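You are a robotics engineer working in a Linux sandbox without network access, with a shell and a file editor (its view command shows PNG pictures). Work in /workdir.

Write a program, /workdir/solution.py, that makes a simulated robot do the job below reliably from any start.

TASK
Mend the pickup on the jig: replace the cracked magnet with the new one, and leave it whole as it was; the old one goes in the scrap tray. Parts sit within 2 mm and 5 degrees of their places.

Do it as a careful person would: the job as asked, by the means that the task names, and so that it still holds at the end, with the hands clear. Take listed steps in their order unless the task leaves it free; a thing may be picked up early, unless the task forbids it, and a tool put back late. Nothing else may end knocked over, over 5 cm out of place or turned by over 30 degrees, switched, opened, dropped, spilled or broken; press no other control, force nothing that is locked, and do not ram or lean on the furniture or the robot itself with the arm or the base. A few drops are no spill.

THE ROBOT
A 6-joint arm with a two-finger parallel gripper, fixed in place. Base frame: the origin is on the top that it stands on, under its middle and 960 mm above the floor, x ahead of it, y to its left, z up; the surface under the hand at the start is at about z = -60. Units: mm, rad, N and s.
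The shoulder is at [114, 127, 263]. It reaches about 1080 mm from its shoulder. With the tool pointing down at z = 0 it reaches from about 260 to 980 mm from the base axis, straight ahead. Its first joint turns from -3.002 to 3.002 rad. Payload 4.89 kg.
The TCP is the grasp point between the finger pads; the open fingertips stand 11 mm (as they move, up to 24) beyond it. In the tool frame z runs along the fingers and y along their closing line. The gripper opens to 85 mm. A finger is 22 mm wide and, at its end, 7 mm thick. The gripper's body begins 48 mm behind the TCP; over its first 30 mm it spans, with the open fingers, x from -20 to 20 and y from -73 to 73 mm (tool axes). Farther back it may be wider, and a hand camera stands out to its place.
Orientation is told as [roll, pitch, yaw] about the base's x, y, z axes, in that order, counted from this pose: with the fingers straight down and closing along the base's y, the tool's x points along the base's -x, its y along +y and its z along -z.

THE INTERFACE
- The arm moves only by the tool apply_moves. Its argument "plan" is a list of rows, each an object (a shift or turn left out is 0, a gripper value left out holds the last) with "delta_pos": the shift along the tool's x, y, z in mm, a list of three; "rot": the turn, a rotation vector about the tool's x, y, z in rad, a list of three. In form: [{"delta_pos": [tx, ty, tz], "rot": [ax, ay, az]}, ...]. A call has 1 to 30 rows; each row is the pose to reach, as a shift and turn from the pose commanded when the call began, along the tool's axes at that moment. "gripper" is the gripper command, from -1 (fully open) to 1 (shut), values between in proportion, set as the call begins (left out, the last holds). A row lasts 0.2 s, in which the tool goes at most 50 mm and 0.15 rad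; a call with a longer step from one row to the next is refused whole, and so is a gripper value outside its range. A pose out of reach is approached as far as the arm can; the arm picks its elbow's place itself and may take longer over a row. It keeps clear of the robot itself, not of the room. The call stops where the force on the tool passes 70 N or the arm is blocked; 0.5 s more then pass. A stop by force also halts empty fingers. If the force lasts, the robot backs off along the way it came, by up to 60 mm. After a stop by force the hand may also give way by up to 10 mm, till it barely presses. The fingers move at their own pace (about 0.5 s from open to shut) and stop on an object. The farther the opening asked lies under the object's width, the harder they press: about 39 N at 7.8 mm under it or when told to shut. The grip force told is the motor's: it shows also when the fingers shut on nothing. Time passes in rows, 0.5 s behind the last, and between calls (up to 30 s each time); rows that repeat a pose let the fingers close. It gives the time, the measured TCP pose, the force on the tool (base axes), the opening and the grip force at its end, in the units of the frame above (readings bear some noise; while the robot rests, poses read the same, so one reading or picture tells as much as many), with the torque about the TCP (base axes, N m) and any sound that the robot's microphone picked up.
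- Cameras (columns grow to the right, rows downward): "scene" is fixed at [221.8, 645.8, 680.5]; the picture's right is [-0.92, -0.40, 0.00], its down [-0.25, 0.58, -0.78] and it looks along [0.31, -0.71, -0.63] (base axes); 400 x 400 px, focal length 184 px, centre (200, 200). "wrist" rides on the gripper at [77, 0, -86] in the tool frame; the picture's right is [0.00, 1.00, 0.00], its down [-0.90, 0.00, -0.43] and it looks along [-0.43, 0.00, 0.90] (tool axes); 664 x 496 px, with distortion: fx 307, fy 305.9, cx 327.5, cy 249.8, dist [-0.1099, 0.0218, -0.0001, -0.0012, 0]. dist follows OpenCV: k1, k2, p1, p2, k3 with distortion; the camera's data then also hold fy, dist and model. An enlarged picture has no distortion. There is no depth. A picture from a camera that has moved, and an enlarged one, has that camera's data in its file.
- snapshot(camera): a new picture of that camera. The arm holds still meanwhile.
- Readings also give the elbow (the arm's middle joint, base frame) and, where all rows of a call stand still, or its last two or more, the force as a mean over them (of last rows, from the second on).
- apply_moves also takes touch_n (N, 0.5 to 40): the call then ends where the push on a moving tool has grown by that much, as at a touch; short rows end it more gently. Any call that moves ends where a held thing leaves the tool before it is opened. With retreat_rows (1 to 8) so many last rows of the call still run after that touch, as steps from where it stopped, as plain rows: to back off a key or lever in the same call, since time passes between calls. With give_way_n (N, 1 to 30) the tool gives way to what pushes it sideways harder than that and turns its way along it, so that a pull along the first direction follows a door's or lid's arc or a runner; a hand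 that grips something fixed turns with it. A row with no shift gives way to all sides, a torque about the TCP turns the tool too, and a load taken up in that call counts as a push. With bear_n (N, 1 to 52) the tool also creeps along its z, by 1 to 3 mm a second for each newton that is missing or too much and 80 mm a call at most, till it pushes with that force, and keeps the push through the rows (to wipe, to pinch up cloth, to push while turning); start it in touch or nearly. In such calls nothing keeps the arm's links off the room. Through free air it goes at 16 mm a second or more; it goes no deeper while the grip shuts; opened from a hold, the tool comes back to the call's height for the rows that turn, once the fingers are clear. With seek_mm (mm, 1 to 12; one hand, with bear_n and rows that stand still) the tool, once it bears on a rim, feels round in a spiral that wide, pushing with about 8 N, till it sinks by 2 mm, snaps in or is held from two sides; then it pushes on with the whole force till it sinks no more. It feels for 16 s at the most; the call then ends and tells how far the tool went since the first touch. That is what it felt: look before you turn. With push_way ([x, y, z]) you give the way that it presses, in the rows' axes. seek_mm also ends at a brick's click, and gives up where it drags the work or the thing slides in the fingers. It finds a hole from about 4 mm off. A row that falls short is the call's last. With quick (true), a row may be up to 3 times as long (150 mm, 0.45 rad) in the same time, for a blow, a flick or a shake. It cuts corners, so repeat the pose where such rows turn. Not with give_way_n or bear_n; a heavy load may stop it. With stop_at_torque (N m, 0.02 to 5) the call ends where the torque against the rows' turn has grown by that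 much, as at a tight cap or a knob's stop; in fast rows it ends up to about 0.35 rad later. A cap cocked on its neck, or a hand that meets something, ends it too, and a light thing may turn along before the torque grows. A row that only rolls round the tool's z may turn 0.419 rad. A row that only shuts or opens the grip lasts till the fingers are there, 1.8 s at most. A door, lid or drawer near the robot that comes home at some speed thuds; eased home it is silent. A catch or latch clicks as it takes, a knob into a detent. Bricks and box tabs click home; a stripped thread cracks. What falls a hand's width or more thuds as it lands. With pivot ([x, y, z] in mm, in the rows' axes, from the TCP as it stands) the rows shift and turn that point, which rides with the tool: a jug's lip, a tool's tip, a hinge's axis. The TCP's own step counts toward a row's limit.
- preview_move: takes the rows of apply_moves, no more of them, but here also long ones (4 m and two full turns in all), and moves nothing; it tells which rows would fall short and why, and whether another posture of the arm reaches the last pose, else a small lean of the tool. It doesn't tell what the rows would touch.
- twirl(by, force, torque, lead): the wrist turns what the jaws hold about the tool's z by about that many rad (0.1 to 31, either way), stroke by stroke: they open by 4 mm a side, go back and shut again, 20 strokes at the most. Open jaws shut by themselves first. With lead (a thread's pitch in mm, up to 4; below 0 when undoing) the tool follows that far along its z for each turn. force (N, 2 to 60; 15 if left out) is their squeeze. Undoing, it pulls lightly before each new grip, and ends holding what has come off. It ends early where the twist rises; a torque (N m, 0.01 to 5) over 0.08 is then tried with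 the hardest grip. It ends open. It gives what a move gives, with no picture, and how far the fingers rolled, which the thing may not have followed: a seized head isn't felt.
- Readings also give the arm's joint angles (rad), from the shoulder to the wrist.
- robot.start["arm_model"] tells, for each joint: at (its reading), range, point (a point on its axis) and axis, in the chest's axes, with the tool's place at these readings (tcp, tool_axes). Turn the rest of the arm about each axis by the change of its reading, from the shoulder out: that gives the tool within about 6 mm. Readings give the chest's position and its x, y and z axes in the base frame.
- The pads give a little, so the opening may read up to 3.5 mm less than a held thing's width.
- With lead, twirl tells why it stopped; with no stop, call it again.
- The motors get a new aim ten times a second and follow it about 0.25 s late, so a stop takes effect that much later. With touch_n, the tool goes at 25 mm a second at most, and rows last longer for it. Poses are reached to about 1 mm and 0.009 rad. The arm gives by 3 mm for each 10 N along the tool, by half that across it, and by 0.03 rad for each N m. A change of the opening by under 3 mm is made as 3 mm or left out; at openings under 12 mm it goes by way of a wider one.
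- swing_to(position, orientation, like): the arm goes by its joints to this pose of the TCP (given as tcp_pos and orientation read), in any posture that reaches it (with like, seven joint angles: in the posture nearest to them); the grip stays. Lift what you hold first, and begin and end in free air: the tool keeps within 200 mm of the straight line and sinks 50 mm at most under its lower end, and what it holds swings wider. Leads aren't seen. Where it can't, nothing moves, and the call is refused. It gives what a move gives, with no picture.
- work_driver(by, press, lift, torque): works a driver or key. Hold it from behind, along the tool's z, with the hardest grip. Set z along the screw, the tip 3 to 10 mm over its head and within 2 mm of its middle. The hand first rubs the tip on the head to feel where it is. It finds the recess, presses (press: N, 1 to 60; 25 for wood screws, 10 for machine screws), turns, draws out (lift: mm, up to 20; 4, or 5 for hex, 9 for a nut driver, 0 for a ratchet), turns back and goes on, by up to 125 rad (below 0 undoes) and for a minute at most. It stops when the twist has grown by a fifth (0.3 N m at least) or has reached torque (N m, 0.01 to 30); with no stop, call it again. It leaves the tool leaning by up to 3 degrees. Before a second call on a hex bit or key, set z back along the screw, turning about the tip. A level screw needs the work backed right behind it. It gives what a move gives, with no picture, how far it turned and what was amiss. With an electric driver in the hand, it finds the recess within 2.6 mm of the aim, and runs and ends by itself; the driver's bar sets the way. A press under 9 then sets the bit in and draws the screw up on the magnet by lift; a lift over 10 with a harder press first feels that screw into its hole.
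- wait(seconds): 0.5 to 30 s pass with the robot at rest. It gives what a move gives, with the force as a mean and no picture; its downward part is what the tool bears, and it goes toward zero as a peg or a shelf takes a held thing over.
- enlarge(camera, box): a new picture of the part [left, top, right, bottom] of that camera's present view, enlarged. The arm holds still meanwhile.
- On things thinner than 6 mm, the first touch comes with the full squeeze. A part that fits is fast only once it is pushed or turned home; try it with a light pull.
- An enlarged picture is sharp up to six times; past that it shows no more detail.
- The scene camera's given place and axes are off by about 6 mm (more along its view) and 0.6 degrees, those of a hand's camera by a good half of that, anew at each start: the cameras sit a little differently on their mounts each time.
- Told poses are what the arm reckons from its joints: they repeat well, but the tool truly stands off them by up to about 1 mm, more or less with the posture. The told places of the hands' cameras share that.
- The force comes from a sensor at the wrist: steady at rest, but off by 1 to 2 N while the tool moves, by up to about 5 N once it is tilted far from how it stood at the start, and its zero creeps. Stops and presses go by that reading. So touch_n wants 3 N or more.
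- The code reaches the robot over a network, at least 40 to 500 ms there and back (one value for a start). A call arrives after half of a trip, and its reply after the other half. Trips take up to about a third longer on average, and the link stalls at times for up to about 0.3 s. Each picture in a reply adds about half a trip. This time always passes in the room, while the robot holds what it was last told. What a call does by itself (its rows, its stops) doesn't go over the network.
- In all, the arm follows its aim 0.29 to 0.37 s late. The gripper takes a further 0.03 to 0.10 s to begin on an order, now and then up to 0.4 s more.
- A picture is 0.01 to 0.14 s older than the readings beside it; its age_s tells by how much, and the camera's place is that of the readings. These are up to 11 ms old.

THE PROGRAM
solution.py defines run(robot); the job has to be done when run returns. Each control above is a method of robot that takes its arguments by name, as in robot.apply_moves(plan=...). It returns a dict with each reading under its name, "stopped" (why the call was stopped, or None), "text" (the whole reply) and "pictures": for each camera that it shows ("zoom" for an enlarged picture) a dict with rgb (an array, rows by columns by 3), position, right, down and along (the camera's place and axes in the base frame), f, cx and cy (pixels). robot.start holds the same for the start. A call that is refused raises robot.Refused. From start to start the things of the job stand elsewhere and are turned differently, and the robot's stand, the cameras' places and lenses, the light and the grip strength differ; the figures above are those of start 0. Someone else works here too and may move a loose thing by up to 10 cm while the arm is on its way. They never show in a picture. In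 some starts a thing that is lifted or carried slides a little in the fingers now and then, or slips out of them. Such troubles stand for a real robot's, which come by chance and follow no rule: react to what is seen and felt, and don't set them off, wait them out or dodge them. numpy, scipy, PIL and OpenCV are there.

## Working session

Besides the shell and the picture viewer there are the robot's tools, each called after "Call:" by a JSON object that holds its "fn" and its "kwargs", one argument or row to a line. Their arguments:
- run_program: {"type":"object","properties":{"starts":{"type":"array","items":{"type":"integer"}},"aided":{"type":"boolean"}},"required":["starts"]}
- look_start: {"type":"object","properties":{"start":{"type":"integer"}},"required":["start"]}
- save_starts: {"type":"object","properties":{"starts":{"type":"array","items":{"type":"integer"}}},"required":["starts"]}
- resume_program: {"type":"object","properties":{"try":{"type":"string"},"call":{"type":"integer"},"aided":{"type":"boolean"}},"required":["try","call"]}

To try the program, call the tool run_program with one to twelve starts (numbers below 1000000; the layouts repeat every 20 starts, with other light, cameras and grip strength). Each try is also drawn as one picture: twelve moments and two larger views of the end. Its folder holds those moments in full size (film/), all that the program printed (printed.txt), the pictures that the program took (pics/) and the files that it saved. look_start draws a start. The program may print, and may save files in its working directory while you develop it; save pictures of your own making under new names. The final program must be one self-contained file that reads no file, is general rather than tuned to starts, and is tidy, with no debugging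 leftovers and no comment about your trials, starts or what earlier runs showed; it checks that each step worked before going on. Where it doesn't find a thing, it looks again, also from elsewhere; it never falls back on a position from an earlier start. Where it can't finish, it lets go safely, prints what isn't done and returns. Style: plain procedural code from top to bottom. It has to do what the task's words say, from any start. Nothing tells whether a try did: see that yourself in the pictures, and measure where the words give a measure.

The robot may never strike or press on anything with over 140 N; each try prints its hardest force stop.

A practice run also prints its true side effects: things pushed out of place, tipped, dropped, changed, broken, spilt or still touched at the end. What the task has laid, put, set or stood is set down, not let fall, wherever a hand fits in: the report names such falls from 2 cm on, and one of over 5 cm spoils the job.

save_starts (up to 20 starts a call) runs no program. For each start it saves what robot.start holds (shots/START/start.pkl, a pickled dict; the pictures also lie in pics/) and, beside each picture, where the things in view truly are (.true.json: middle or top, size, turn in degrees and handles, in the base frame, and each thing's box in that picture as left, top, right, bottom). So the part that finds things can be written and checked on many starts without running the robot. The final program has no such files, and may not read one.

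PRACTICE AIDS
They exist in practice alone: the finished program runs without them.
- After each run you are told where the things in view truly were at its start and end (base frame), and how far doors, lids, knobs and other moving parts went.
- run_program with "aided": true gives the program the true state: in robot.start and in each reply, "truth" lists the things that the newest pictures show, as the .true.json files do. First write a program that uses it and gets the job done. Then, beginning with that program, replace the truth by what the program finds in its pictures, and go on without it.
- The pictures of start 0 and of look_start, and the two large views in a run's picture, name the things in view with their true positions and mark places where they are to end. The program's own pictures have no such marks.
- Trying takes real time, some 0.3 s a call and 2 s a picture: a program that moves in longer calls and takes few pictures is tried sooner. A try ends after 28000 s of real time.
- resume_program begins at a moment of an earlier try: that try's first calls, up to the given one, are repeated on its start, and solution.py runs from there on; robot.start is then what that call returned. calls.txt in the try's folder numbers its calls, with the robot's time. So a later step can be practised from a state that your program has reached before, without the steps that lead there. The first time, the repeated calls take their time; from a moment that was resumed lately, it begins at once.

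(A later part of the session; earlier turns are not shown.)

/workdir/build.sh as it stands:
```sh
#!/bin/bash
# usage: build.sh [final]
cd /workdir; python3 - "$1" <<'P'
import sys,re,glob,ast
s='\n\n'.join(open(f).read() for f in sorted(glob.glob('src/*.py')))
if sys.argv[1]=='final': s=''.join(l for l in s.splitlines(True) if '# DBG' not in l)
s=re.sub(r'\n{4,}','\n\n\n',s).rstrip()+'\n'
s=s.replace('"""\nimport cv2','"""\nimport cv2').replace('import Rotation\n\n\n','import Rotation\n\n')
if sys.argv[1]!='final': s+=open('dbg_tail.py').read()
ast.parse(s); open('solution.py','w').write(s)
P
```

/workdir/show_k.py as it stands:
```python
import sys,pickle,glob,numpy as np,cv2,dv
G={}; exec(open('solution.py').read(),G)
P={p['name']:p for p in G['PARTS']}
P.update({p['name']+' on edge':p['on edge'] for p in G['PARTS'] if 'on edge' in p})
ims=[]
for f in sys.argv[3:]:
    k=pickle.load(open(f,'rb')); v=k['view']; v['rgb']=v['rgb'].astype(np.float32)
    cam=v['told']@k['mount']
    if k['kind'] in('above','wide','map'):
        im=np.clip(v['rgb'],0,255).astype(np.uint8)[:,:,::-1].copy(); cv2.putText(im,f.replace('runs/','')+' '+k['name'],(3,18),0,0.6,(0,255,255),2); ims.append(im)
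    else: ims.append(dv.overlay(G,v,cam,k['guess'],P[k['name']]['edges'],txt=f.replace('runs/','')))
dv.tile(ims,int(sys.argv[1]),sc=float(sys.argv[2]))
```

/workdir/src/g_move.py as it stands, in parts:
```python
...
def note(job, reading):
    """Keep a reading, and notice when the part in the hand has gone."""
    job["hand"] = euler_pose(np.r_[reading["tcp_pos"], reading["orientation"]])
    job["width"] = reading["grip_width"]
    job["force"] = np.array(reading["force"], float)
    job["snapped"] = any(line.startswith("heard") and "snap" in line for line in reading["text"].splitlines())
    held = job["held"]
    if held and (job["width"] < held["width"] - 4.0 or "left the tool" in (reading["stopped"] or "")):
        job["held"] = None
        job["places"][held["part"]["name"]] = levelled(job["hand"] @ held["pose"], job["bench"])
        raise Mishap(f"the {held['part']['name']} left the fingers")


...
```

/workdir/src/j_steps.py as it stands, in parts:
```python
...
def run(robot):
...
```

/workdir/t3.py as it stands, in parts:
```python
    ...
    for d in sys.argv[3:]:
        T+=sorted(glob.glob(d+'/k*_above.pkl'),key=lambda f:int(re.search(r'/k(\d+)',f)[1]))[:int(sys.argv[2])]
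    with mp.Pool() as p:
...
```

Call:
{"fn": "run_program", "kwargs": {
  "starts": [16,17]
}}

```text
start 16: the program ran to its end; ended at 536 s after 295 calls; force stops 0; side effects: none; picture: runs/019_start16/film.png
truly, at the start (base frame, mm): new magnet middle [627.0, 207.0, -57.0], turned 167.0 degrees; pickup cover middle [705.0, 110.0, -30.0], turned 180.0 degrees; hum scrap top [487.0, -4.0, -56.0], turned -145.0 degrees; scrap tray middle [487.0, -4.0, -46.0], turned -145.0 degrees; maple offcut middle [510.0, -170.0, -50.0], turned 180.0 degrees; sponge middle [690.0, -150.0, -44.0]; open tin of wax middle [630.0, -290.0, -52.0], turned 180.0 degrees; pickup chart middle [805.0, -18.0, -32.0], turned 180.0 degrees; masking tape middle [510.0, -390.0, -47.0], turned 180.0 degrees
truly, at the end (base frame, mm): pickup cover middle [705.0, 110.0, -30.0], turned -180.0 degrees; cracked magnet middle [488.0, -5.0, -53.0], turned -146.0 degrees; hum scrap top [487.0, -4.0, -56.0], turned -145.0 degrees; pickup chart middle [805.0, -18.0, -32.0], turned 180.0 degrees; magnet rest middle [855.0, 150.0, -53.0], turned 180.0 degrees; scrap tray middle [487.0, -4.0, -46.0], turned -145.0 degrees; sponge middle [690.0, -150.0, -44.0]; rewound cream pickup middle [851.0, -163.0, -51.0], turned 174.0 degrees; maple offcut middle [510.0, -170.0, -50.0], turned 180.0 degrees
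truly, parts that move: tone knob turns from 0 (shut) to 280 (open) degrees: 140 at the start, 140 to 140 on the way, 140 at the end; volume knob turns from 0 (shut) to 280 (open) degrees: 140 at the start, 140 to 140 on the way, 140 at the end
Done: the new magnet is in the closed pickup and the cracked one is in the scrap tray.

start 17: the program ran to its end; ended at 710 s after 325 calls; force stops 0; side effects: none; picture: runs/019_start17/film.png
truly, at the start (base frame, mm): new magnet middle [685.0, 125.0, -54.0], turned -116.0 degrees; pickup cover middle [755.0, 110.0, -30.0], turned 180.0 degrees; hum scrap top [497.0, 141.0, -56.0], turned -178.0 degrees; scrap tray middle [497.0, 141.0, -46.0], turned -178.0 degrees; maple offcut middle [560.0, -170.0, -50.0], turned 180.0 degrees; sponge middle [740.0, -150.0, -44.0]; pickup chart middle [855.0, -19.0, -32.0], turned 180.0 degrees
truly, at the end (base frame, mm): pickup cover middle [755.0, 110.0, -30.0], turned -180.0 degrees; cracked magnet middle [498.0, 139.0, -53.0], turned -180.0 degrees; hum scrap top [497.0, 141.0, -56.0], turned -178.0 degrees; pickup chart middle [855.0, -19.0, -32.0], turned 180.0 degrees; magnet rest middle [905.0, 150.0, -53.0], turned 180.0 degrees; sponge middle [740.0, -150.0, -44.0]; scrap tray middle [497.0, 141.0, -46.0], turned -178.0 degrees; rewound cream pickup middle [901.0, -163.0, -51.0], turned 174.0 degrees; maple offcut middle [560.0, -170.0, -50.0], turned 180.0 degrees
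truly, parts that move: tone knob turns from 0 (shut) to 280 (open) degrees: 140 at the start, 140 to 140 on the way, 140 at the end; volume knob turns from 0 (shut) to 280 (open) degrees: 140 at the start, 140 to 140 on the way, 140 at the end
Done: the new magnet is in the closed pickup and the cracked one is in the scrap tray.
```

```bash
cd /workdir; for s in 16 17; do echo "--- $s"; grep -v '^  move' runs/019_start$s/log.txt | sed -n '/put the cracked/,$p' | sed 's/array//g; s/  */ /g' | cut -c1-190; done
```

```text
--- 16
===== put the cracked magnet in the scrap tray
tray [487.04 -5.7 -60.5 0. 0. 0.6 ] [114.95384216 94.55879974]
floor 0.27499701290546774
set down cracked magnet [487.04 -5.7 -56.5 0. 0. 0.6 ] 0.6750000027078009
tray [487.04 -5.7 -60.5 0. 0. 0.6 ] [114.43881226 94.86782074]
loose cracked magnet [(0.94, ([487.93, -4.45, -55.36, 0.1 , 0.03, 0.6 ])), (0.47, ([486.21, -1.85, -62.35, 0. , -0. , 0.6 ]))]
 True 0.96 (([488.213, -5.054, -56.136, -0.052, -0.014, 0.603]), ([4.7, 4.1, 4.6, 4. ]))
===== put the new magnet in
loose new magnet [(1.0, ([627.02, 207.69, -60.41, -0.01, -0.11, -0.23])), (0.36, ([627.83, 211.15, -68.82, -0. , -0.01, -0.23]))]
 True 0.72 (([627.002, 207.451, -61.151, -0.046, 0.004, -0.227]), ([-0.4, -1. , -0.4, -0.9]))
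ways [(0.0, False, 0.0), (0.02, False, -6.0), (0.02, False, 6.0), (0.04, False, -12.0), (0.04, False, 12.0), (0.05, True, 0.0), (0.06, False, -18.0), (0.06, False, 18.0)]
floor 0.375
held new magnet [-1.088 0.39 -0. -0. 0. 0.004] 0.71
over seat [ 0.002 -0.006 -0.222 0. 0. -0. ] 0.8 [-0.261 0.099 21.816 -0.003 0.002 -0.002]
lower 0.42 [-0.062 -0.102 0.416 -0.003 0.002 -0.001]
pushed 0.42
seated new magnet [ 0.859 -0.348 -0. 0. 0. 0.013] 0.85
top new magnet [0.3 0.1]
===== put the black coil back
loose black coil [(0.98, ([567.95, 109.9 , -60.92, -0.01, -0. , 0. ]))]
 True 1.0 (([567.952, 109.891, -60.98 , -0.01 , -0.003, 0.003]), ([-0.5, -0.7, -0.3, -0.5]))
ways [(0.0, True, 0.0), (0.05, False, 0.0), (0.07, False, -6.0), (0.07, False, 6.0), (0.09, False, -12.0), (0.09, False, 12.0), (0.11, False, -18.0), (0.11, False, 18.0)]
held black coil [ 0.449 0.567 -0. -0. -0. -0.002] 1.0
over seat [ 0.006 -0.007 -0.035 0. 0. -0. ] 1.0 [-0.146 -0.32 16.94 0. -0. -0.002]
lower -0.16 [ 0.415 -0.221 -0.16 0. 0.002 -0.002]
pushed -0.16
seated black coil [ 0.288 0.457 -0. -0. -0. -0. ] 1.0
top black coil [0.2]
===== put the cream coil back
loose cream coil [(1.0, ([709.92, 165.53, -61.3 , 0.07, -0. , 0. ]))]
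 True 0.99 (([709.993, 164.739, -61.064, -0.004, -0.001, 0.002]), ([-0.6, -0.6, -0.5, -0.6]))
ways [(0.0, True, 0.0), (0.05, False, 0.0), (0.07, False, -6.0), (0.07, False, 6.0), (0.09, False, -12.0), (0.09, False, 12.0), (0.11, False, -18.0), (0.11, False, 18.0)]
held cream coil [ 0.558 1.136 -0. -0. -0. 0.002] 0.98
over seat [ 0.002 -0.003 -0.027 -0. 0. 0. ] 0.98 [-0.468 -0.304 16.887 -0. 0. 0.002]
lower 3.39 [ 0.333 0.395 3.387 -0. 0. 0.002]
hop 0.8 1.57 0.29
hopped in 0.8 3.14
lower -0.01 [-0.667 0.497 -0.013 -0. 0. 0.002]
pushed -0.01
seated cream coil [-0.327 -0.417 -0. 0. 0. 0.001] 0.98
top cream coil [0.3]
===== click the cover on
gathered 36.5 [ 0. 0. -0.1]
coil [ 0.89 9.78 4.8 0. -0. 0.001] 1.0
coil [ 0.119 -8.862 4.8 0. -0. -0.001] 0.98
loose cover [(1.0, ([644.08, 32.78, -59.87, -0.02, -0.02, 0. ]))]
 True 1.0 (([643.747, 32.889, -60.922, -0.026, -0.004, 0.005]), ([-0. , -1.1, 0.2, -0.8]))
ways [(0.0, False, 0.0), (0.02, False, -6.0), (0.02, False, 6.0), (0.04, False, -12.0), (0.04, False, 12.0), (0.06, False, -18.0), (0.06, False, 18.0), (0.11, True, 0.0)]
held cover [-1.069 0.111 0. -0. -0. -0.001] 0.83
over seat [ 0.002 -0.007 0.001 -0. 0. 0. ] 0.82 [-0.631 0.413 21.911 -0. -0. -0. ]
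lower 1.61 [-0.533 -0.087 1.611 -0. -0. -0. ]
pushed 1.61
seated cover [ 0.782 0.663 0. -0. 0. 0.003] 0.83
top cover [1.3]
press True [0.5 1. 3. ]
top cover [0.2]
===== see that the cracked magnet is still in the tray
tray [487.04 -5.7 -60.5 0. 0. 0.61] [114.69248199 94.53936768]
loose cracked magnet [(0.95, ([487.78, -4.33, -54.68, 0.11, -0.04, 0.61])), (0.44, ([490.02, -7.76, -62.43, -0.01, 0.01, 0.6 ]))]
 True 0.97 (([488.321, -5.128, -56.019, -0.044, -0.003, 0.602]), ([5. , 4.5, 4.4, 3.9]))
--- 17
===== put the cracked magnet in the scrap tray
tray [496.61 139.39 -60.1 0. 0. 0. ] [114. 94.]
floor 0.47499833933712665
set down cracked magnet [496.61 139.39 -56.1 0. 0. 0. ] 0.3750000002833538
tray [496.61 139.39 -60.1 0. 0. 0.05] [114.8813858 94.3571167]
loose cracked magnet [(0.97, ([497.05, 139.13, -54.45, -0.14, 0. , 0.01])), (0.46, ([496.94, 143.33, -62.02, -0.01, 0.01, 0.01]))]
 True 0.86 (([497.231, 139.229, -55.787, -0.08 , -0.001, 0.011]), ([4.8, 3.8, 4.8, 3.9]))
===== put the new magnet in
loose new magnet [(0.99, ([685.19, 124.41, -58.99, -0.15, -0.08, 1.12])), (0.51, ([747.24, 127.73, -52.27, -0.04, -0. , -0. ]))]
 True 0.96 (([685.677, 124.275, -56.502, -0.303, -0.084, 1.128]), ([ 7.7, 4.4, 2.8, -0.6]))
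ways [(0.05, True, 0.0), (0.4, False, -18.0), (0.49, False, -6.0), (0.5, False, -12.0), (0.57, False, 0.0), (0.71, False, 6.0), (0.83, False, 12.0), (0.88, False, 18.0)]
awkward True 0.0 4.45020859429302
set down new magnet [624.61 108.85 -60.1 0. 0. 0. ] 0.2178565645940722
loose new magnet [(1.0, ([624.67, 108.92, -60.07, -0.02, -0.12, 0. ])), (0.36, ([624.3 , 112.55, -68.25, -0. , 0.03, 0.01]))]
 True 0.89 (([624.3 , 108.866, -59.776, -0.033, -0. , 0.005]), ([0.5, 0.1, 0.5, 0.1]))
ways [(0.0, False, 0.0), (0.02, False, -6.0), (0.02, False, 6.0), (0.04, False, -12.0), (0.04, False, 12.0), (0.05, True, 0.0), (0.06, False, -18.0), (0.06, False, 18.0)]
floor 0.2749999999999915
held new magnet [-0.174 0.125 -0. -0. 0. 0.002] 0.67
over seat [ 0.001 0.016 -0.534 -0. 0. 0. ] 0.73 [-0.002 -0.627 22.024 -0. 0. 0.001]
lower 2.02 [ 1.1 -0.233 2.024 -0. 0. 0.001]
slid in -0.9 True [ 0.7 -0.3 0.1]
lower 0.12 [-0.398 0.274 0.124 -0. 0. 0.001]
pushed 0.12
seated new magnet [ 0.06 0.118 -0. 0. 0. 0.004] 0.86
top new magnet [-0.1 -0.3]
===== put the black coil back
loose black coil [(0.99, ([665.03, 181.06, -60.83, 0. , 0. , 0. ]))]
 True 1.0 (([665.204, 181.073, -60.36 , 0.002, -0.002, 0.005]), ([-0.3, -0.3, -0.2, -0.2]))
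ways [(0.0, True, 0.0), (0.05, False, 0.0), (0.07, False, -6.0), (0.07, False, 6.0), (0.09, False, -12.0), (0.09, False, 12.0), (0.11, False, -18.0), (0.11, False, 18.0)]
held black coil [ 0.196 0.23 -0. -0. 0. -0. ] 1.0
over seat [-0.001 -0.01 -0.053 0. 0. 0. ] 1.0 [-0.33 -0.319 16.946 0. -0. -0.001]
lower -0.35 [ 0.071 -0.121 -0.354 0. -0. -0.001]
pushed -0.35
seated black coil [ 0.129 -0.256 -0. -0. 0. -0. ] 1.0
top black coil [0.1]
===== put the cream coil back
loose cream coil [(1.0, ([771.75, 165.27, -61.01, 0.05, 0.01, 0.01]))]
 True 1.0 (([771.847, 164.967, -59.826, 0.018, -0. , 0.004]), ([0.1, 0.4, 0.1, 0.4]))
ways [(0.0, True, 0.0), (0.05, False, 0.0), (0.07, False, -6.0), (0.07, False, 6.0), (0.09, False, -12.0), (0.09, False, 12.0), (0.11, False, -18.0), (0.11, False, 18.0)]
held cream coil [ 0.259 0.178 -0. 0. 0. 0.002] 0.97
over seat [-0.001 -0.01 -0.072 0. 0. 0. ] 0.98 [-0.098 -0.027 17.053 -0. 0. -0.003]
lower 0.65 [-0.198 0.173 0.653 -0. 0. -0.003]
pushed 0.55
seated cream coil [-0.048 -0.304 -0. 0. 0. -0.009] 0.97
top cream coil [0.2]
===== click the cover on
gathered 36.3 [-0.4 -0.1 1. ]
coil [ 0.614 9.528 4.8 -0. 0. 0.002] 1.0
coil [ 0.219 -9.083 4.8 0. -0. 0.007] 1.0
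loose cover [(1.0, ([692.92, 31.53, -59.5 , 0. , 0. , 0.01]))]
 True 0.99 (([692.987, 31.452, -59.946, -0.006, -0. , 0.007]), ([0.3, 0. , 0.3, 0. ]))
ways [(0.0, False, 0.0), (0.02, False, -6.0), (0.02, False, 6.0), (0.04, False, -12.0), (0.04, False, 12.0), (0.06, False, -18.0), (0.06, False, 18.0), (0.09, True, 0.0)]
held cover [-0.443 0.442 -0. -0. 0. 0.001] 0.62
over seat [ 0.004 0.005 -0.497 -0. 0. -0. ] 0.69 [ 0.083 -0.775 20.694 -0. 0. 0.002]
lower 15.39 [-0.016 -0.374 15.394 -0. 0. 0.002]
hopped in 0.8 1.57
lower 0.89 [-0.413 0.527 0.894 -0. 0. 0.002]
pushed 0.89
seated cover [ 0.531 0.183 0. 0. -0. 0.008] 0.77
top cover [1.3]
press True [-1.6 -0.6 4.2]
top cover [0.1]
===== see that the cracked magnet is still in the tray
tray [496.61 139.39 -60.1 0. 0. 0.04] [115.36927032 94.43252563]
loose cracked magnet [(0.94, ([497.12, 139.24, -54.17, -0.11, -0.05, 0.01])), (0.47, ([496.95, 143.33, -61.36, -0.01, 0.01, 0.01]))]
 True 0.82 (([496.962, 139.189, -55.641, -0.073, -0.005, 0.013]), ([4.8, 3.9, 5. , 4.1]))
```

```bash
cd /workdir && sed -i 's/^DROP_RATE = .*/DROP_RATE = 0.6/' dbg_tail.py && ./build.sh
```

```text
(no output)
```

Call:
{"fn": "run_program", "kwargs": {
  "starts": [0,2,3,13,14,18],
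  "aided": true
}}

```text
start 0: the program ran to its end; ended at 952 s after 493 calls; force stops 0; side effects: none; picture: runs/020_start0/film.png
truly, at the start (base frame, mm): new magnet middle [453.0, 242.0, -57.0], turned -118.0 degrees; pickup cover middle [555.0, 160.0, -30.0], turned 180.0 degrees; hum scrap top [334.0, 122.0, -56.0], turned -158.0 degrees; sponge middle [540.0, -100.0, -44.0]; maple offcut middle [360.0, -120.0, -50.0], turned 180.0 degrees; scrap tray middle [334.0, 122.0, -46.0], turned -158.0 degrees; pickup chart middle [655.0, 32.0, -32.0], turned 180.0 degrees; open tin of wax middle [480.0, -240.0, -52.0], turned 180.0 degrees; rewound cream pickup middle [701.0, -113.0, -51.0], turned 174.0 degrees; masking tape middle [360.0, -340.0, -47.0], turned 180.0 degrees; magnet rest middle [705.0, 200.0, -53.0], turned 180.0 degrees
truly, at the end (base frame, mm): pickup cover middle [555.0, 160.0, -30.0], turned 180.0 degrees; cracked magnet middle [333.0, 121.0, -53.0], turned -158.0 degrees; hum scrap top [334.0, 122.0, -56.0], turned -158.0 degrees; pickup chart middle [655.0, 32.0, -32.0], turned 180.0 degrees; magnet rest middle [705.0, 200.0, -53.0], turned 180.0 degrees; scrap tray middle [334.0, 122.0, -46.0], turned -158.0 degrees; sponge middle [540.0, -100.0, -44.0]; rewound cream pickup middle [701.0, -113.0, -51.0], turned 174.0 degrees; maple offcut middle [360.0, -120.0, -50.0], turned 180.0 degrees
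truly, parts that move: tone knob turns from 0 (shut) to 280 (open) degrees: 140 at the start, 140 to 140 on the way, 140 at the end; volume knob turns from 0 (shut) to 280 (open) degrees: 140 at the start, 140 to 140 on the way, 140 at the end
Trying to take the black coil off: the black coil was let fall for the test.
Trying to put the cracked magnet in the scrap tray: the cracked magnet was let fall for the test.
Trying to put the new magnet in: the new magnet was let fall for the test.
Trying to put the black coil back: the black coil was let fall for the test.
Trying to put the cream coil back: the cream coil was let fall for the test.
Trying to click the cover on: the cover was let fall for the test.
Done: the new magnet is in the closed pickup and the cracked one is in the scrap tray.

start 2: the program ran to its end; ended at 964 s after 496 calls; force stops 0; side effects: none; picture: runs/020_start2/film.png
truly, at the start (base frame, mm): new magnet middle [887.0, 175.0, -55.0], turned -61.0 degrees; pickup cover middle [755.0, 160.0, -30.0], turned -180.0 degrees; hum scrap top [575.0, 56.0, -56.0], turned -142.0 degrees; maple offcut middle [560.0, -120.0, -50.0], turned -180.0 degrees; scrap tray middle [575.0, 56.0, -46.0], turned -142.0 degrees; open tin of wax middle [680.0, -240.0, -52.0], turned -180.0 degrees; sponge middle [740.0, -100.0, -44.0]; masking tape middle [560.0, -340.0, -47.0], turned -180.0 degrees
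truly, at the end (base frame, mm): new magnet middle [887.0, 175.0, -55.0], turned -61.0 degrees; black coil middle [700.0, 227.0, -54.0], turned -133.0 degrees; cream coil middle [846.0, 235.0, -54.0], turned 177.0 degrees; pickup cover middle [711.0, 85.0, -51.0], turned 179.0 degrees; cracked magnet middle [711.0, 112.0, -57.0], turned 178.0 degrees; hum scrap top [575.0, 56.0, -56.0], turned -142.0 degrees; scrap tray middle [575.0, 56.0, -46.0], turned -142.0 degrees; pickup chart middle [855.0, 32.0, -32.0], turned -180.0 degrees; magnet rest middle [887.0, 138.0, -53.0], turned 178.0 degrees; sponge middle [740.0, -100.0, -44.0]; maple offcut middle [560.0, -120.0, -50.0], turned -180.0 degrees; rewound cream pickup middle [901.0, -113.0, -51.0], turned 174.0 degrees; open tin of wax middle [680.0, -240.0, -52.0], turned -180.0 degrees; solder reel middle [1010.0, -190.0, -45.0], turned 180.0 degrees
truly, parts that move: tone knob turns from 0 (shut) to 280 (open) degrees: 140 at the start, 140 to 140 on the way, 140 at the end
Trying to take the black coil off: the black coil was let fall for the test.
Trying to put the cracked magnet in the scrap tray: the cracked magnet was let fall for the test.
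Trying to put the cracked magnet in the scrap tray: the fingers find no room beside the cracked magnet.
Trying to put the cracked magnet in the scrap tray: the fingers find no room beside the cracked magnet.
Trying to put the cracked magnet in the scrap tray: the fingers find no room beside the cracked magnet.
Trying to put the cracked magnet in the scrap tray: the fingers find no room beside the cracked magnet.
Trying to put the cracked magnet in the scrap tray: the fingers find no room beside the cracked magnet.
Not done: put the cracked magnet in the scrap tray; put the new magnet in; put the black coil back; put the cream coil back; click the cover on; see that the cracked magnet is still in the tray.

start 3: the program ran to its end; ended at 356 s after 179 calls; force stops 0; side effects: none; picture: runs/020_start3/film.png
truly, at the start (base frame, mm): new magnet middle [619.0, 92.0, -50.0], turned 32.0 degrees; pickup cover middle [555.0, 110.0, -30.0], turned 180.0 degrees; hum scrap top [390.0, 99.0, -56.0], turned -166.0 degrees; scrap tray middle [390.0, 99.0, -46.0], turned -166.0 degrees; magnet rest middle [705.0, 150.0, -53.0], turned 180.0 degrees; pickup chart middle [655.0, -18.0, -32.0], turned 180.0 degrees
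truly, at the end (base frame, mm): new magnet middle [701.0, 79.0, -57.0], turned 30.0 degrees; black coil middle [576.0, 157.0, -54.0], turned -167.0 degrees; cream coil middle [554.0, 177.0, -54.0], turned -153.0 degrees; pickup cover middle [509.0, 35.0, -51.0], turned 180.0 degrees; cracked magnet middle [555.0, 110.0, -36.0], turned -180.0 degrees; hum scrap top [390.0, 99.0, -56.0], turned -166.0 degrees; pickup chart middle [655.0, -18.0, -32.0], turned 180.0 degrees; magnet rest middle [705.0, 150.0, -53.0], turned 180.0 degrees; tone knob middle [963.0, 7.0, -4.0], turned to 140.0 degrees (shut 0.0, open 280.0); rewound cream pickup middle [701.0, -163.0, -51.0], turned 174.0 degrees; volume knob middle [1002.0, 20.0, -4.0], turned to 140.0 degrees (shut 0.0, open 280.0); sponge middle [540.0, -150.0, -44.0]; pickup switch middle [1048.0, 45.0, 2.0], turned to 0.0 degrees (shut -24.0, open 24.0); solder reel middle [810.0, -240.0, -45.0], turned 180.0 degrees; guitar body middle [1075.0, 140.0, -31.0], turned -167.0 degrees; scrap tray middle [390.0, 99.0, -46.0], turned -166.0 degrees
truly, parts that move: tone knob turns from 0 (shut) to 280 (open) degrees: 140 at the start, 140 to 140 on the way, 140 at the end; volume knob turns from 0 (shut) to 280 (open) degrees: 140 at the start, 140 to 140 on the way, 140 at the end; pickup switch turns from -24 (shut) to 24 (open) degrees: 0 at the start, 0 to 0 on the way, 0 at the end
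Trying to take the black coil off: the black coil was let fall for the test.
Trying to take the black coil off: the black coil is not in sight.
Trying to take the black coil off: the black coil is not in sight.
Trying to take the black coil off: the black coil is not in sight.
Trying to take the black coil off: the black coil is not in sight.
Trying to take the black coil off: the black coil is not in sight.
Not done: take the black coil off; measure the magnet's seat; put the cracked magnet in the scrap tray; put the new magnet in; put the black coil back; put the cream coil back; click the cover on; see that the cracked magnet is still in the tray.

start 13: the program ran to its end; ended at 437 s after 208 calls; force stops 0; side effects: none; picture: runs/020_start13/film.png
truly, at the start (base frame, mm): pickup cover middle [655.0, 110.0, -30.0], turned 180.0 degrees; hum scrap top [498.0, 158.0, -56.0], turned 166.0 degrees; maple offcut middle [460.0, -170.0, -50.0], turned 180.0 degrees; sponge middle [640.0, -150.0, -44.0]; open tin of wax middle [580.0, -290.0, -52.0], turned 180.0 degrees; masking tape middle [460.0, -390.0, -47.0], turned 180.0 degrees; pickup chart middle [755.0, -18.0, -32.0], turned 180.0 degrees; scrap tray middle [498.0, 158.0, -46.0], turned 166.0 degrees; rewound cream pickup middle [801.0, -163.0, -51.0], turned 174.0 degrees
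truly, at the end (base frame, mm): new magnet middle [777.0, 95.0, -57.0], turned -125.0 degrees; black coil middle [655.0, 119.0, -29.0], turned 180.0 degrees; cream coil middle [662.0, 213.0, -54.0], turned 165.0 degrees; pickup cover middle [608.0, 35.0, -51.0], turned -180.0 degrees; cracked magnet middle [655.0, 110.0, -36.0], turned 180.0 degrees; hum scrap top [498.0, 158.0, -56.0], turned 166.0 degrees; pickup chart middle [755.0, -18.0, -32.0], turned 180.0 degrees; magnet rest middle [805.0, 150.0, -53.0], turned 180.0 degrees; rewound cream pickup middle [801.0, -163.0, -51.0], turned 174.0 degrees; tone knob middle [1063.0, 7.0, -4.0], turned to 140.0 degrees (shut 0.0, open 280.0); sponge middle [640.0, -150.0, -44.0]; volume knob middle [1102.0, 20.0, -4.0], turned to 140.0 degrees (shut 0.0, open 280.0); solder reel middle [910.0, -240.0, -45.0], turned 180.0 degrees; pickup switch middle [1148.0, 45.0, 2.0], turned to 0.0 degrees (shut -24.0, open 24.0); scrap tray middle [498.0, 158.0, -46.0], turned 166.0 degrees; guitar body middle [1175.0, 140.0, -31.0], turned -167.0 degrees
truly, parts that move: tone knob turns from 0 (shut) to 280 (open) degrees: 140 at the start, 140 to 140 on the way, 140 at the end; volume knob turns from 0 (shut) to 280 (open) degrees: 140 at the start, 140 to 140 on the way, 140 at the end; pickup switch turns from -24 (shut) to 24 (open) degrees: 0 at the start, 0 to 0 on the way, 0 at the end
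Trying to take the cover off: the cover was let fall for the test.
Trying to take the cream coil off: the cream coil was let fall for the test.
Trying to take the cream coil off: the cream coil is not in sight.
Trying to take the cream coil off: the cream coil is not in sight.
Trying to take the cream coil off: the cream coil is not in sight.
Trying to take the cream coil off: the cream coil is not in sight.
Trying to take the cream coil off: the cream coil is not in sight.
Not done: take the cream coil off; take the black coil off; measure the magnet's seat; put the cracked magnet in the scrap tray; put the new magnet in; put the black coil back; put the cream coil back; click the cover on; see that the cracked magnet is still in the tray.

start 14: the program ran to its end; ended at 518 s after 223 calls; force stops 0; side effects: none; picture: runs/020_start14/film.png
truly, at the start (base frame, mm): new magnet middle [869.0, 153.0, -57.0], turned 101.0 degrees; pickup cover middle [655.0, 60.0, -30.0], turned 180.0 degrees; hum scrap top [492.0, 53.0, -56.0], turned 178.0 degrees; scrap tray middle [492.0, 53.0, -46.0], turned 178.0 degrees; magnet rest middle [805.0, 100.0, -53.0], turned 180.0 degrees; pickup chart middle [755.0, -69.0, -32.0], turned 180.0 degrees; sponge middle [640.0, -200.0, -44.0]
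truly, at the end (base frame, mm): new magnet middle [869.0, 153.0, -57.0], turned 101.0 degrees; black coil middle [655.0, 69.0, -29.0], turned -180.0 degrees; cream coil middle [661.0, 11.0, -54.0], turned 164.0 degrees; pickup cover middle [608.0, -16.0, -51.0], turned 178.0 degrees; cracked magnet middle [655.0, 60.0, -36.0], turned 180.0 degrees; hum scrap top [492.0, 53.0, -56.0], turned 178.0 degrees; pickup chart middle [755.0, -69.0, -32.0], turned -180.0 degrees; scrap tray middle [492.0, 53.0, -46.0], turned 178.0 degrees; sponge middle [640.0, -200.0, -44.0]; magnet rest middle [805.0, 100.0, -53.0], turned 180.0 degrees; maple offcut middle [460.0, -220.0, -50.0], turned 180.0 degrees; open tin of wax middle [580.0, -340.0, -52.0], turned 180.0 degrees; solder reel middle [910.0, -291.0, -45.0], turned 180.0 degrees
truly, parts that move: tone knob turns from 0 (shut) to 280 (open) degrees: 140 at the start, 140 to 140 on the way, 140 at the end; volume knob turns from 0 (shut) to 280 (open) degrees: 140 at the start, 140 to 140 on the way, 140 at the end; pickup switch turns from -24 (shut) to 24 (open) degrees: 0 at the start, 0 to 0 on the way, 0 at the end
Trying to take the cover off: the cover was let fall for the test.
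Trying to take the cream coil off: the cream coil was let fall for the test.
Trying to take the cream coil off: the cream coil is not in sight.
Trying to take the cream coil off: the cream coil is not in sight.
Trying to take the cream coil off: the cream coil is not in sight.
Trying to take the cream coil off: the cream coil is not in sight.
Trying to take the cream coil off: the cream coil is not in sight.
Not done: take the cream coil off; take the black coil off; measure the magnet's seat; put the cracked magnet in the scrap tray; put the new magnet in; put the black coil back; put the cream coil back; click the cover on; see that the cracked magnet is still in the tray.

start 18: the program ran to its end; ended at 510 s after 250 calls; force stops 0; side effects: none; picture: runs/020_start18/film.png
truly, at the start (base frame, mm): new magnet middle [784.0, 188.0, -57.0], turned 141.0 degrees; pickup cover middle [655.0, 210.0, -30.0], turned 180.0 degrees; hum scrap top [518.0, 112.0, -56.0], turned 159.0 degrees; scrap tray middle [518.0, 112.0, -46.0], turned 159.0 degrees
truly, at the end (base frame, mm): new magnet middle [784.0, 188.0, -57.0], turned 141.0 degrees; black coil middle [655.0, 219.0, -29.0], turned 180.0 degrees; cream coil middle [641.0, 204.0, -22.0], turned 173.0 degrees; pickup cover middle [657.0, 282.0, -51.0], turned -179.0 degrees; cracked magnet middle [655.0, 210.0, -36.0], turned 180.0 degrees; hum scrap top [518.0, 112.0, -56.0], turned 159.0 degrees; scrap tray middle [518.0, 112.0, -46.0], turned 159.0 degrees; pickup chart middle [755.0, 81.0, -32.0], turned 180.0 degrees; sponge middle [640.0, -50.0, -44.0]; magnet rest middle [805.0, 250.0, -53.0], turned 180.0 degrees; rewound cream pickup middle [801.0, -63.0, -51.0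], turned 174.0 degrees; maple offcut middle [460.0, -70.0, -50.0], turned 180.0 degrees; open tin of wax middle [580.0, -190.0, -52.0], turned 180.0 degrees
truly, parts that move: tone knob turns from 0 (shut) to 280 (open) degrees: 140 at the start, 140 to 140 on the way, 140 at the end; volume knob turns from 0 (shut) to 280 (open) degrees: 140 at the start, 140 to 140 on the way, 140 at the end; pickup switch turns from -24 (shut) to 24 (open) degrees: 0 at the start, 0 to 0 on the way, 0 at the end
Trying to take the cover off: the cover was let fall for the test.
Trying to take the cream coil off: the cream coil was let fall for the test.
Trying to take the cream coil off: the cream coil is not in sight.
Trying to take the cream coil off: the cream coil is not in sight.
Trying to take the cream coil off: the cream coil is not in sight.
Trying to take the cream coil off: the cream coil is not in sight.
Trying to take the cream coil off: the cream coil is not in sight.
Not done: take the cream coil off; take the black coil off; measure the magnet's seat; put the cracked magnet in the scrap tray; put the new magnet in; put the black coil back; put the cream coil back; click the cover on; see that the cracked magnet is still in the tray.
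```

```bash
cd /workdir; cat > after_drop.py <<'P'
import glob,pickle,subprocess,sys,re
fs=[]
for d in sys.argv[1:]:
    L=[l for l in open(d+'/log.txt') if not l.startswith('  move')]
    ab=sorted(glob.glob(d+'/k*_above.pkl')); n=0; want=False
    for l in L:
        if l.startswith('DROP') or 'left the fingers' in l: want=True; print(d[5:],l.strip())
        if l.startswith('loose'):
            if want: fs.append(ab[n]); print('    ',ab[n][-14:],re.sub(r'\s+',' ',l.replace('array',''))[:150])
            want=False; n+=1
subprocess.run(['python3','show_k.py','4','0.55']+fs)
P
python3 after_drop.py runs/020_start*
```

```text
020_start0 DROP black coil [-0.27  9.32 40.9  -0.   -0.    0.  ]
020_start0 DROP cracked magnet [ 0.18  0.11 35.98  0.    0.    0.  ]
     k016_above.pkl loose cracked magnet [(0.0, False), (0.0, False)] 
020_start0 DROP new magnet [-101.43   82.93   11.27   -0.      0.      1.09]
     k038_above.pkl loose new magnet [(1.0, ([453.39, 242.2 , -61.2 , 0.03, -0.03, 1.09])), (0.39, ([456.82, 240.58, -68.44, -0. , -0.03, 1.09]))] 
020_start0 DROP black coil [35.83  6.28 43.   -0.    0.   -0.  ]
     k053_above.pkl loose black coil [(0.94, ([623.2 , 168.3 , -57.94, -0.01, 0.26, 0.05]))] 
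020_start0 DROP cream coil [43.76 81.98 42.5   0.    0.    0.07]
     k071_above.pkl loose cream coil [(0.84, ([598.63, 241.62, -59.79, 0.02, -0. , 0.07]))] 
020_start0 DROP cover [-47.37 -74.8    8.9   -0.     0.     0.  ]
     k086_above.pkl loose cover [(1.0, ([508.52, 84.47, -59.45, 0. , -0.02, 0.01]))] 
020_start13 DROP cover [-0.25 -0.26 34.9  -0.    0.   -0.  ]
020_start13 DROP cream coil [-0.06 16.35 43.3   0.    0.   -0.  ]
     k015_above.pkl loose cream coil [(0.32, ([657.23, 97.12, -35.15, 0.09, 0.01, 0. ]))] 
020_start14 DROP cover [-0.15 -0.03 40.2  -0.    0.    0.  ]
020_start14 DROP cream coil [-0.54 -9.5  39.9   0.    0.   -0.  ]
     k015_above.pkl loose cream coil [(0.38, ([660.39, 11.98, -58.68, 0.04, -0.01, -0.28]))] 
020_start18 DROP cover [-48.45  12.82  43.     0.     0.    -0.  ]
     k011_above.pkl loose cover [(0.59, ([601.02, 222.38, -54.73, 0.15, -0.4 , 0.54]))] 
020_start18 DROP cream coil [-14.51   0.34  42.6    0.     0.     0.01]
     k034_above.pkl loose cream coil [(0.29, ([650.62, 194.84, -49.68, 0.26, 0.05, -0.01]))] 
020_start2 DROP black coil [-37.22  24.44  43.    -0.    -0.    -0.  ]
     k015_above.pkl loose black coil [(0.94, ([699.62, 227.09, -60.9 , 0.07, 0.03, 0.82]))] 
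020_start2 DROP cracked magnet [-48.03 -26.99  43.38  -0.     0.     0.18]
     k020_above.pkl loose cracked magnet [(0.0, False), (0.33, ([602.74, 76.05, -24.32, -0.02, -0.01, -0.91]))] 
020_start3 DROP black coil [19.75 22.21 43.   -0.    0.   -0.  ]
     k015_above.pkl loose black coil [(0.0, False)] 
```

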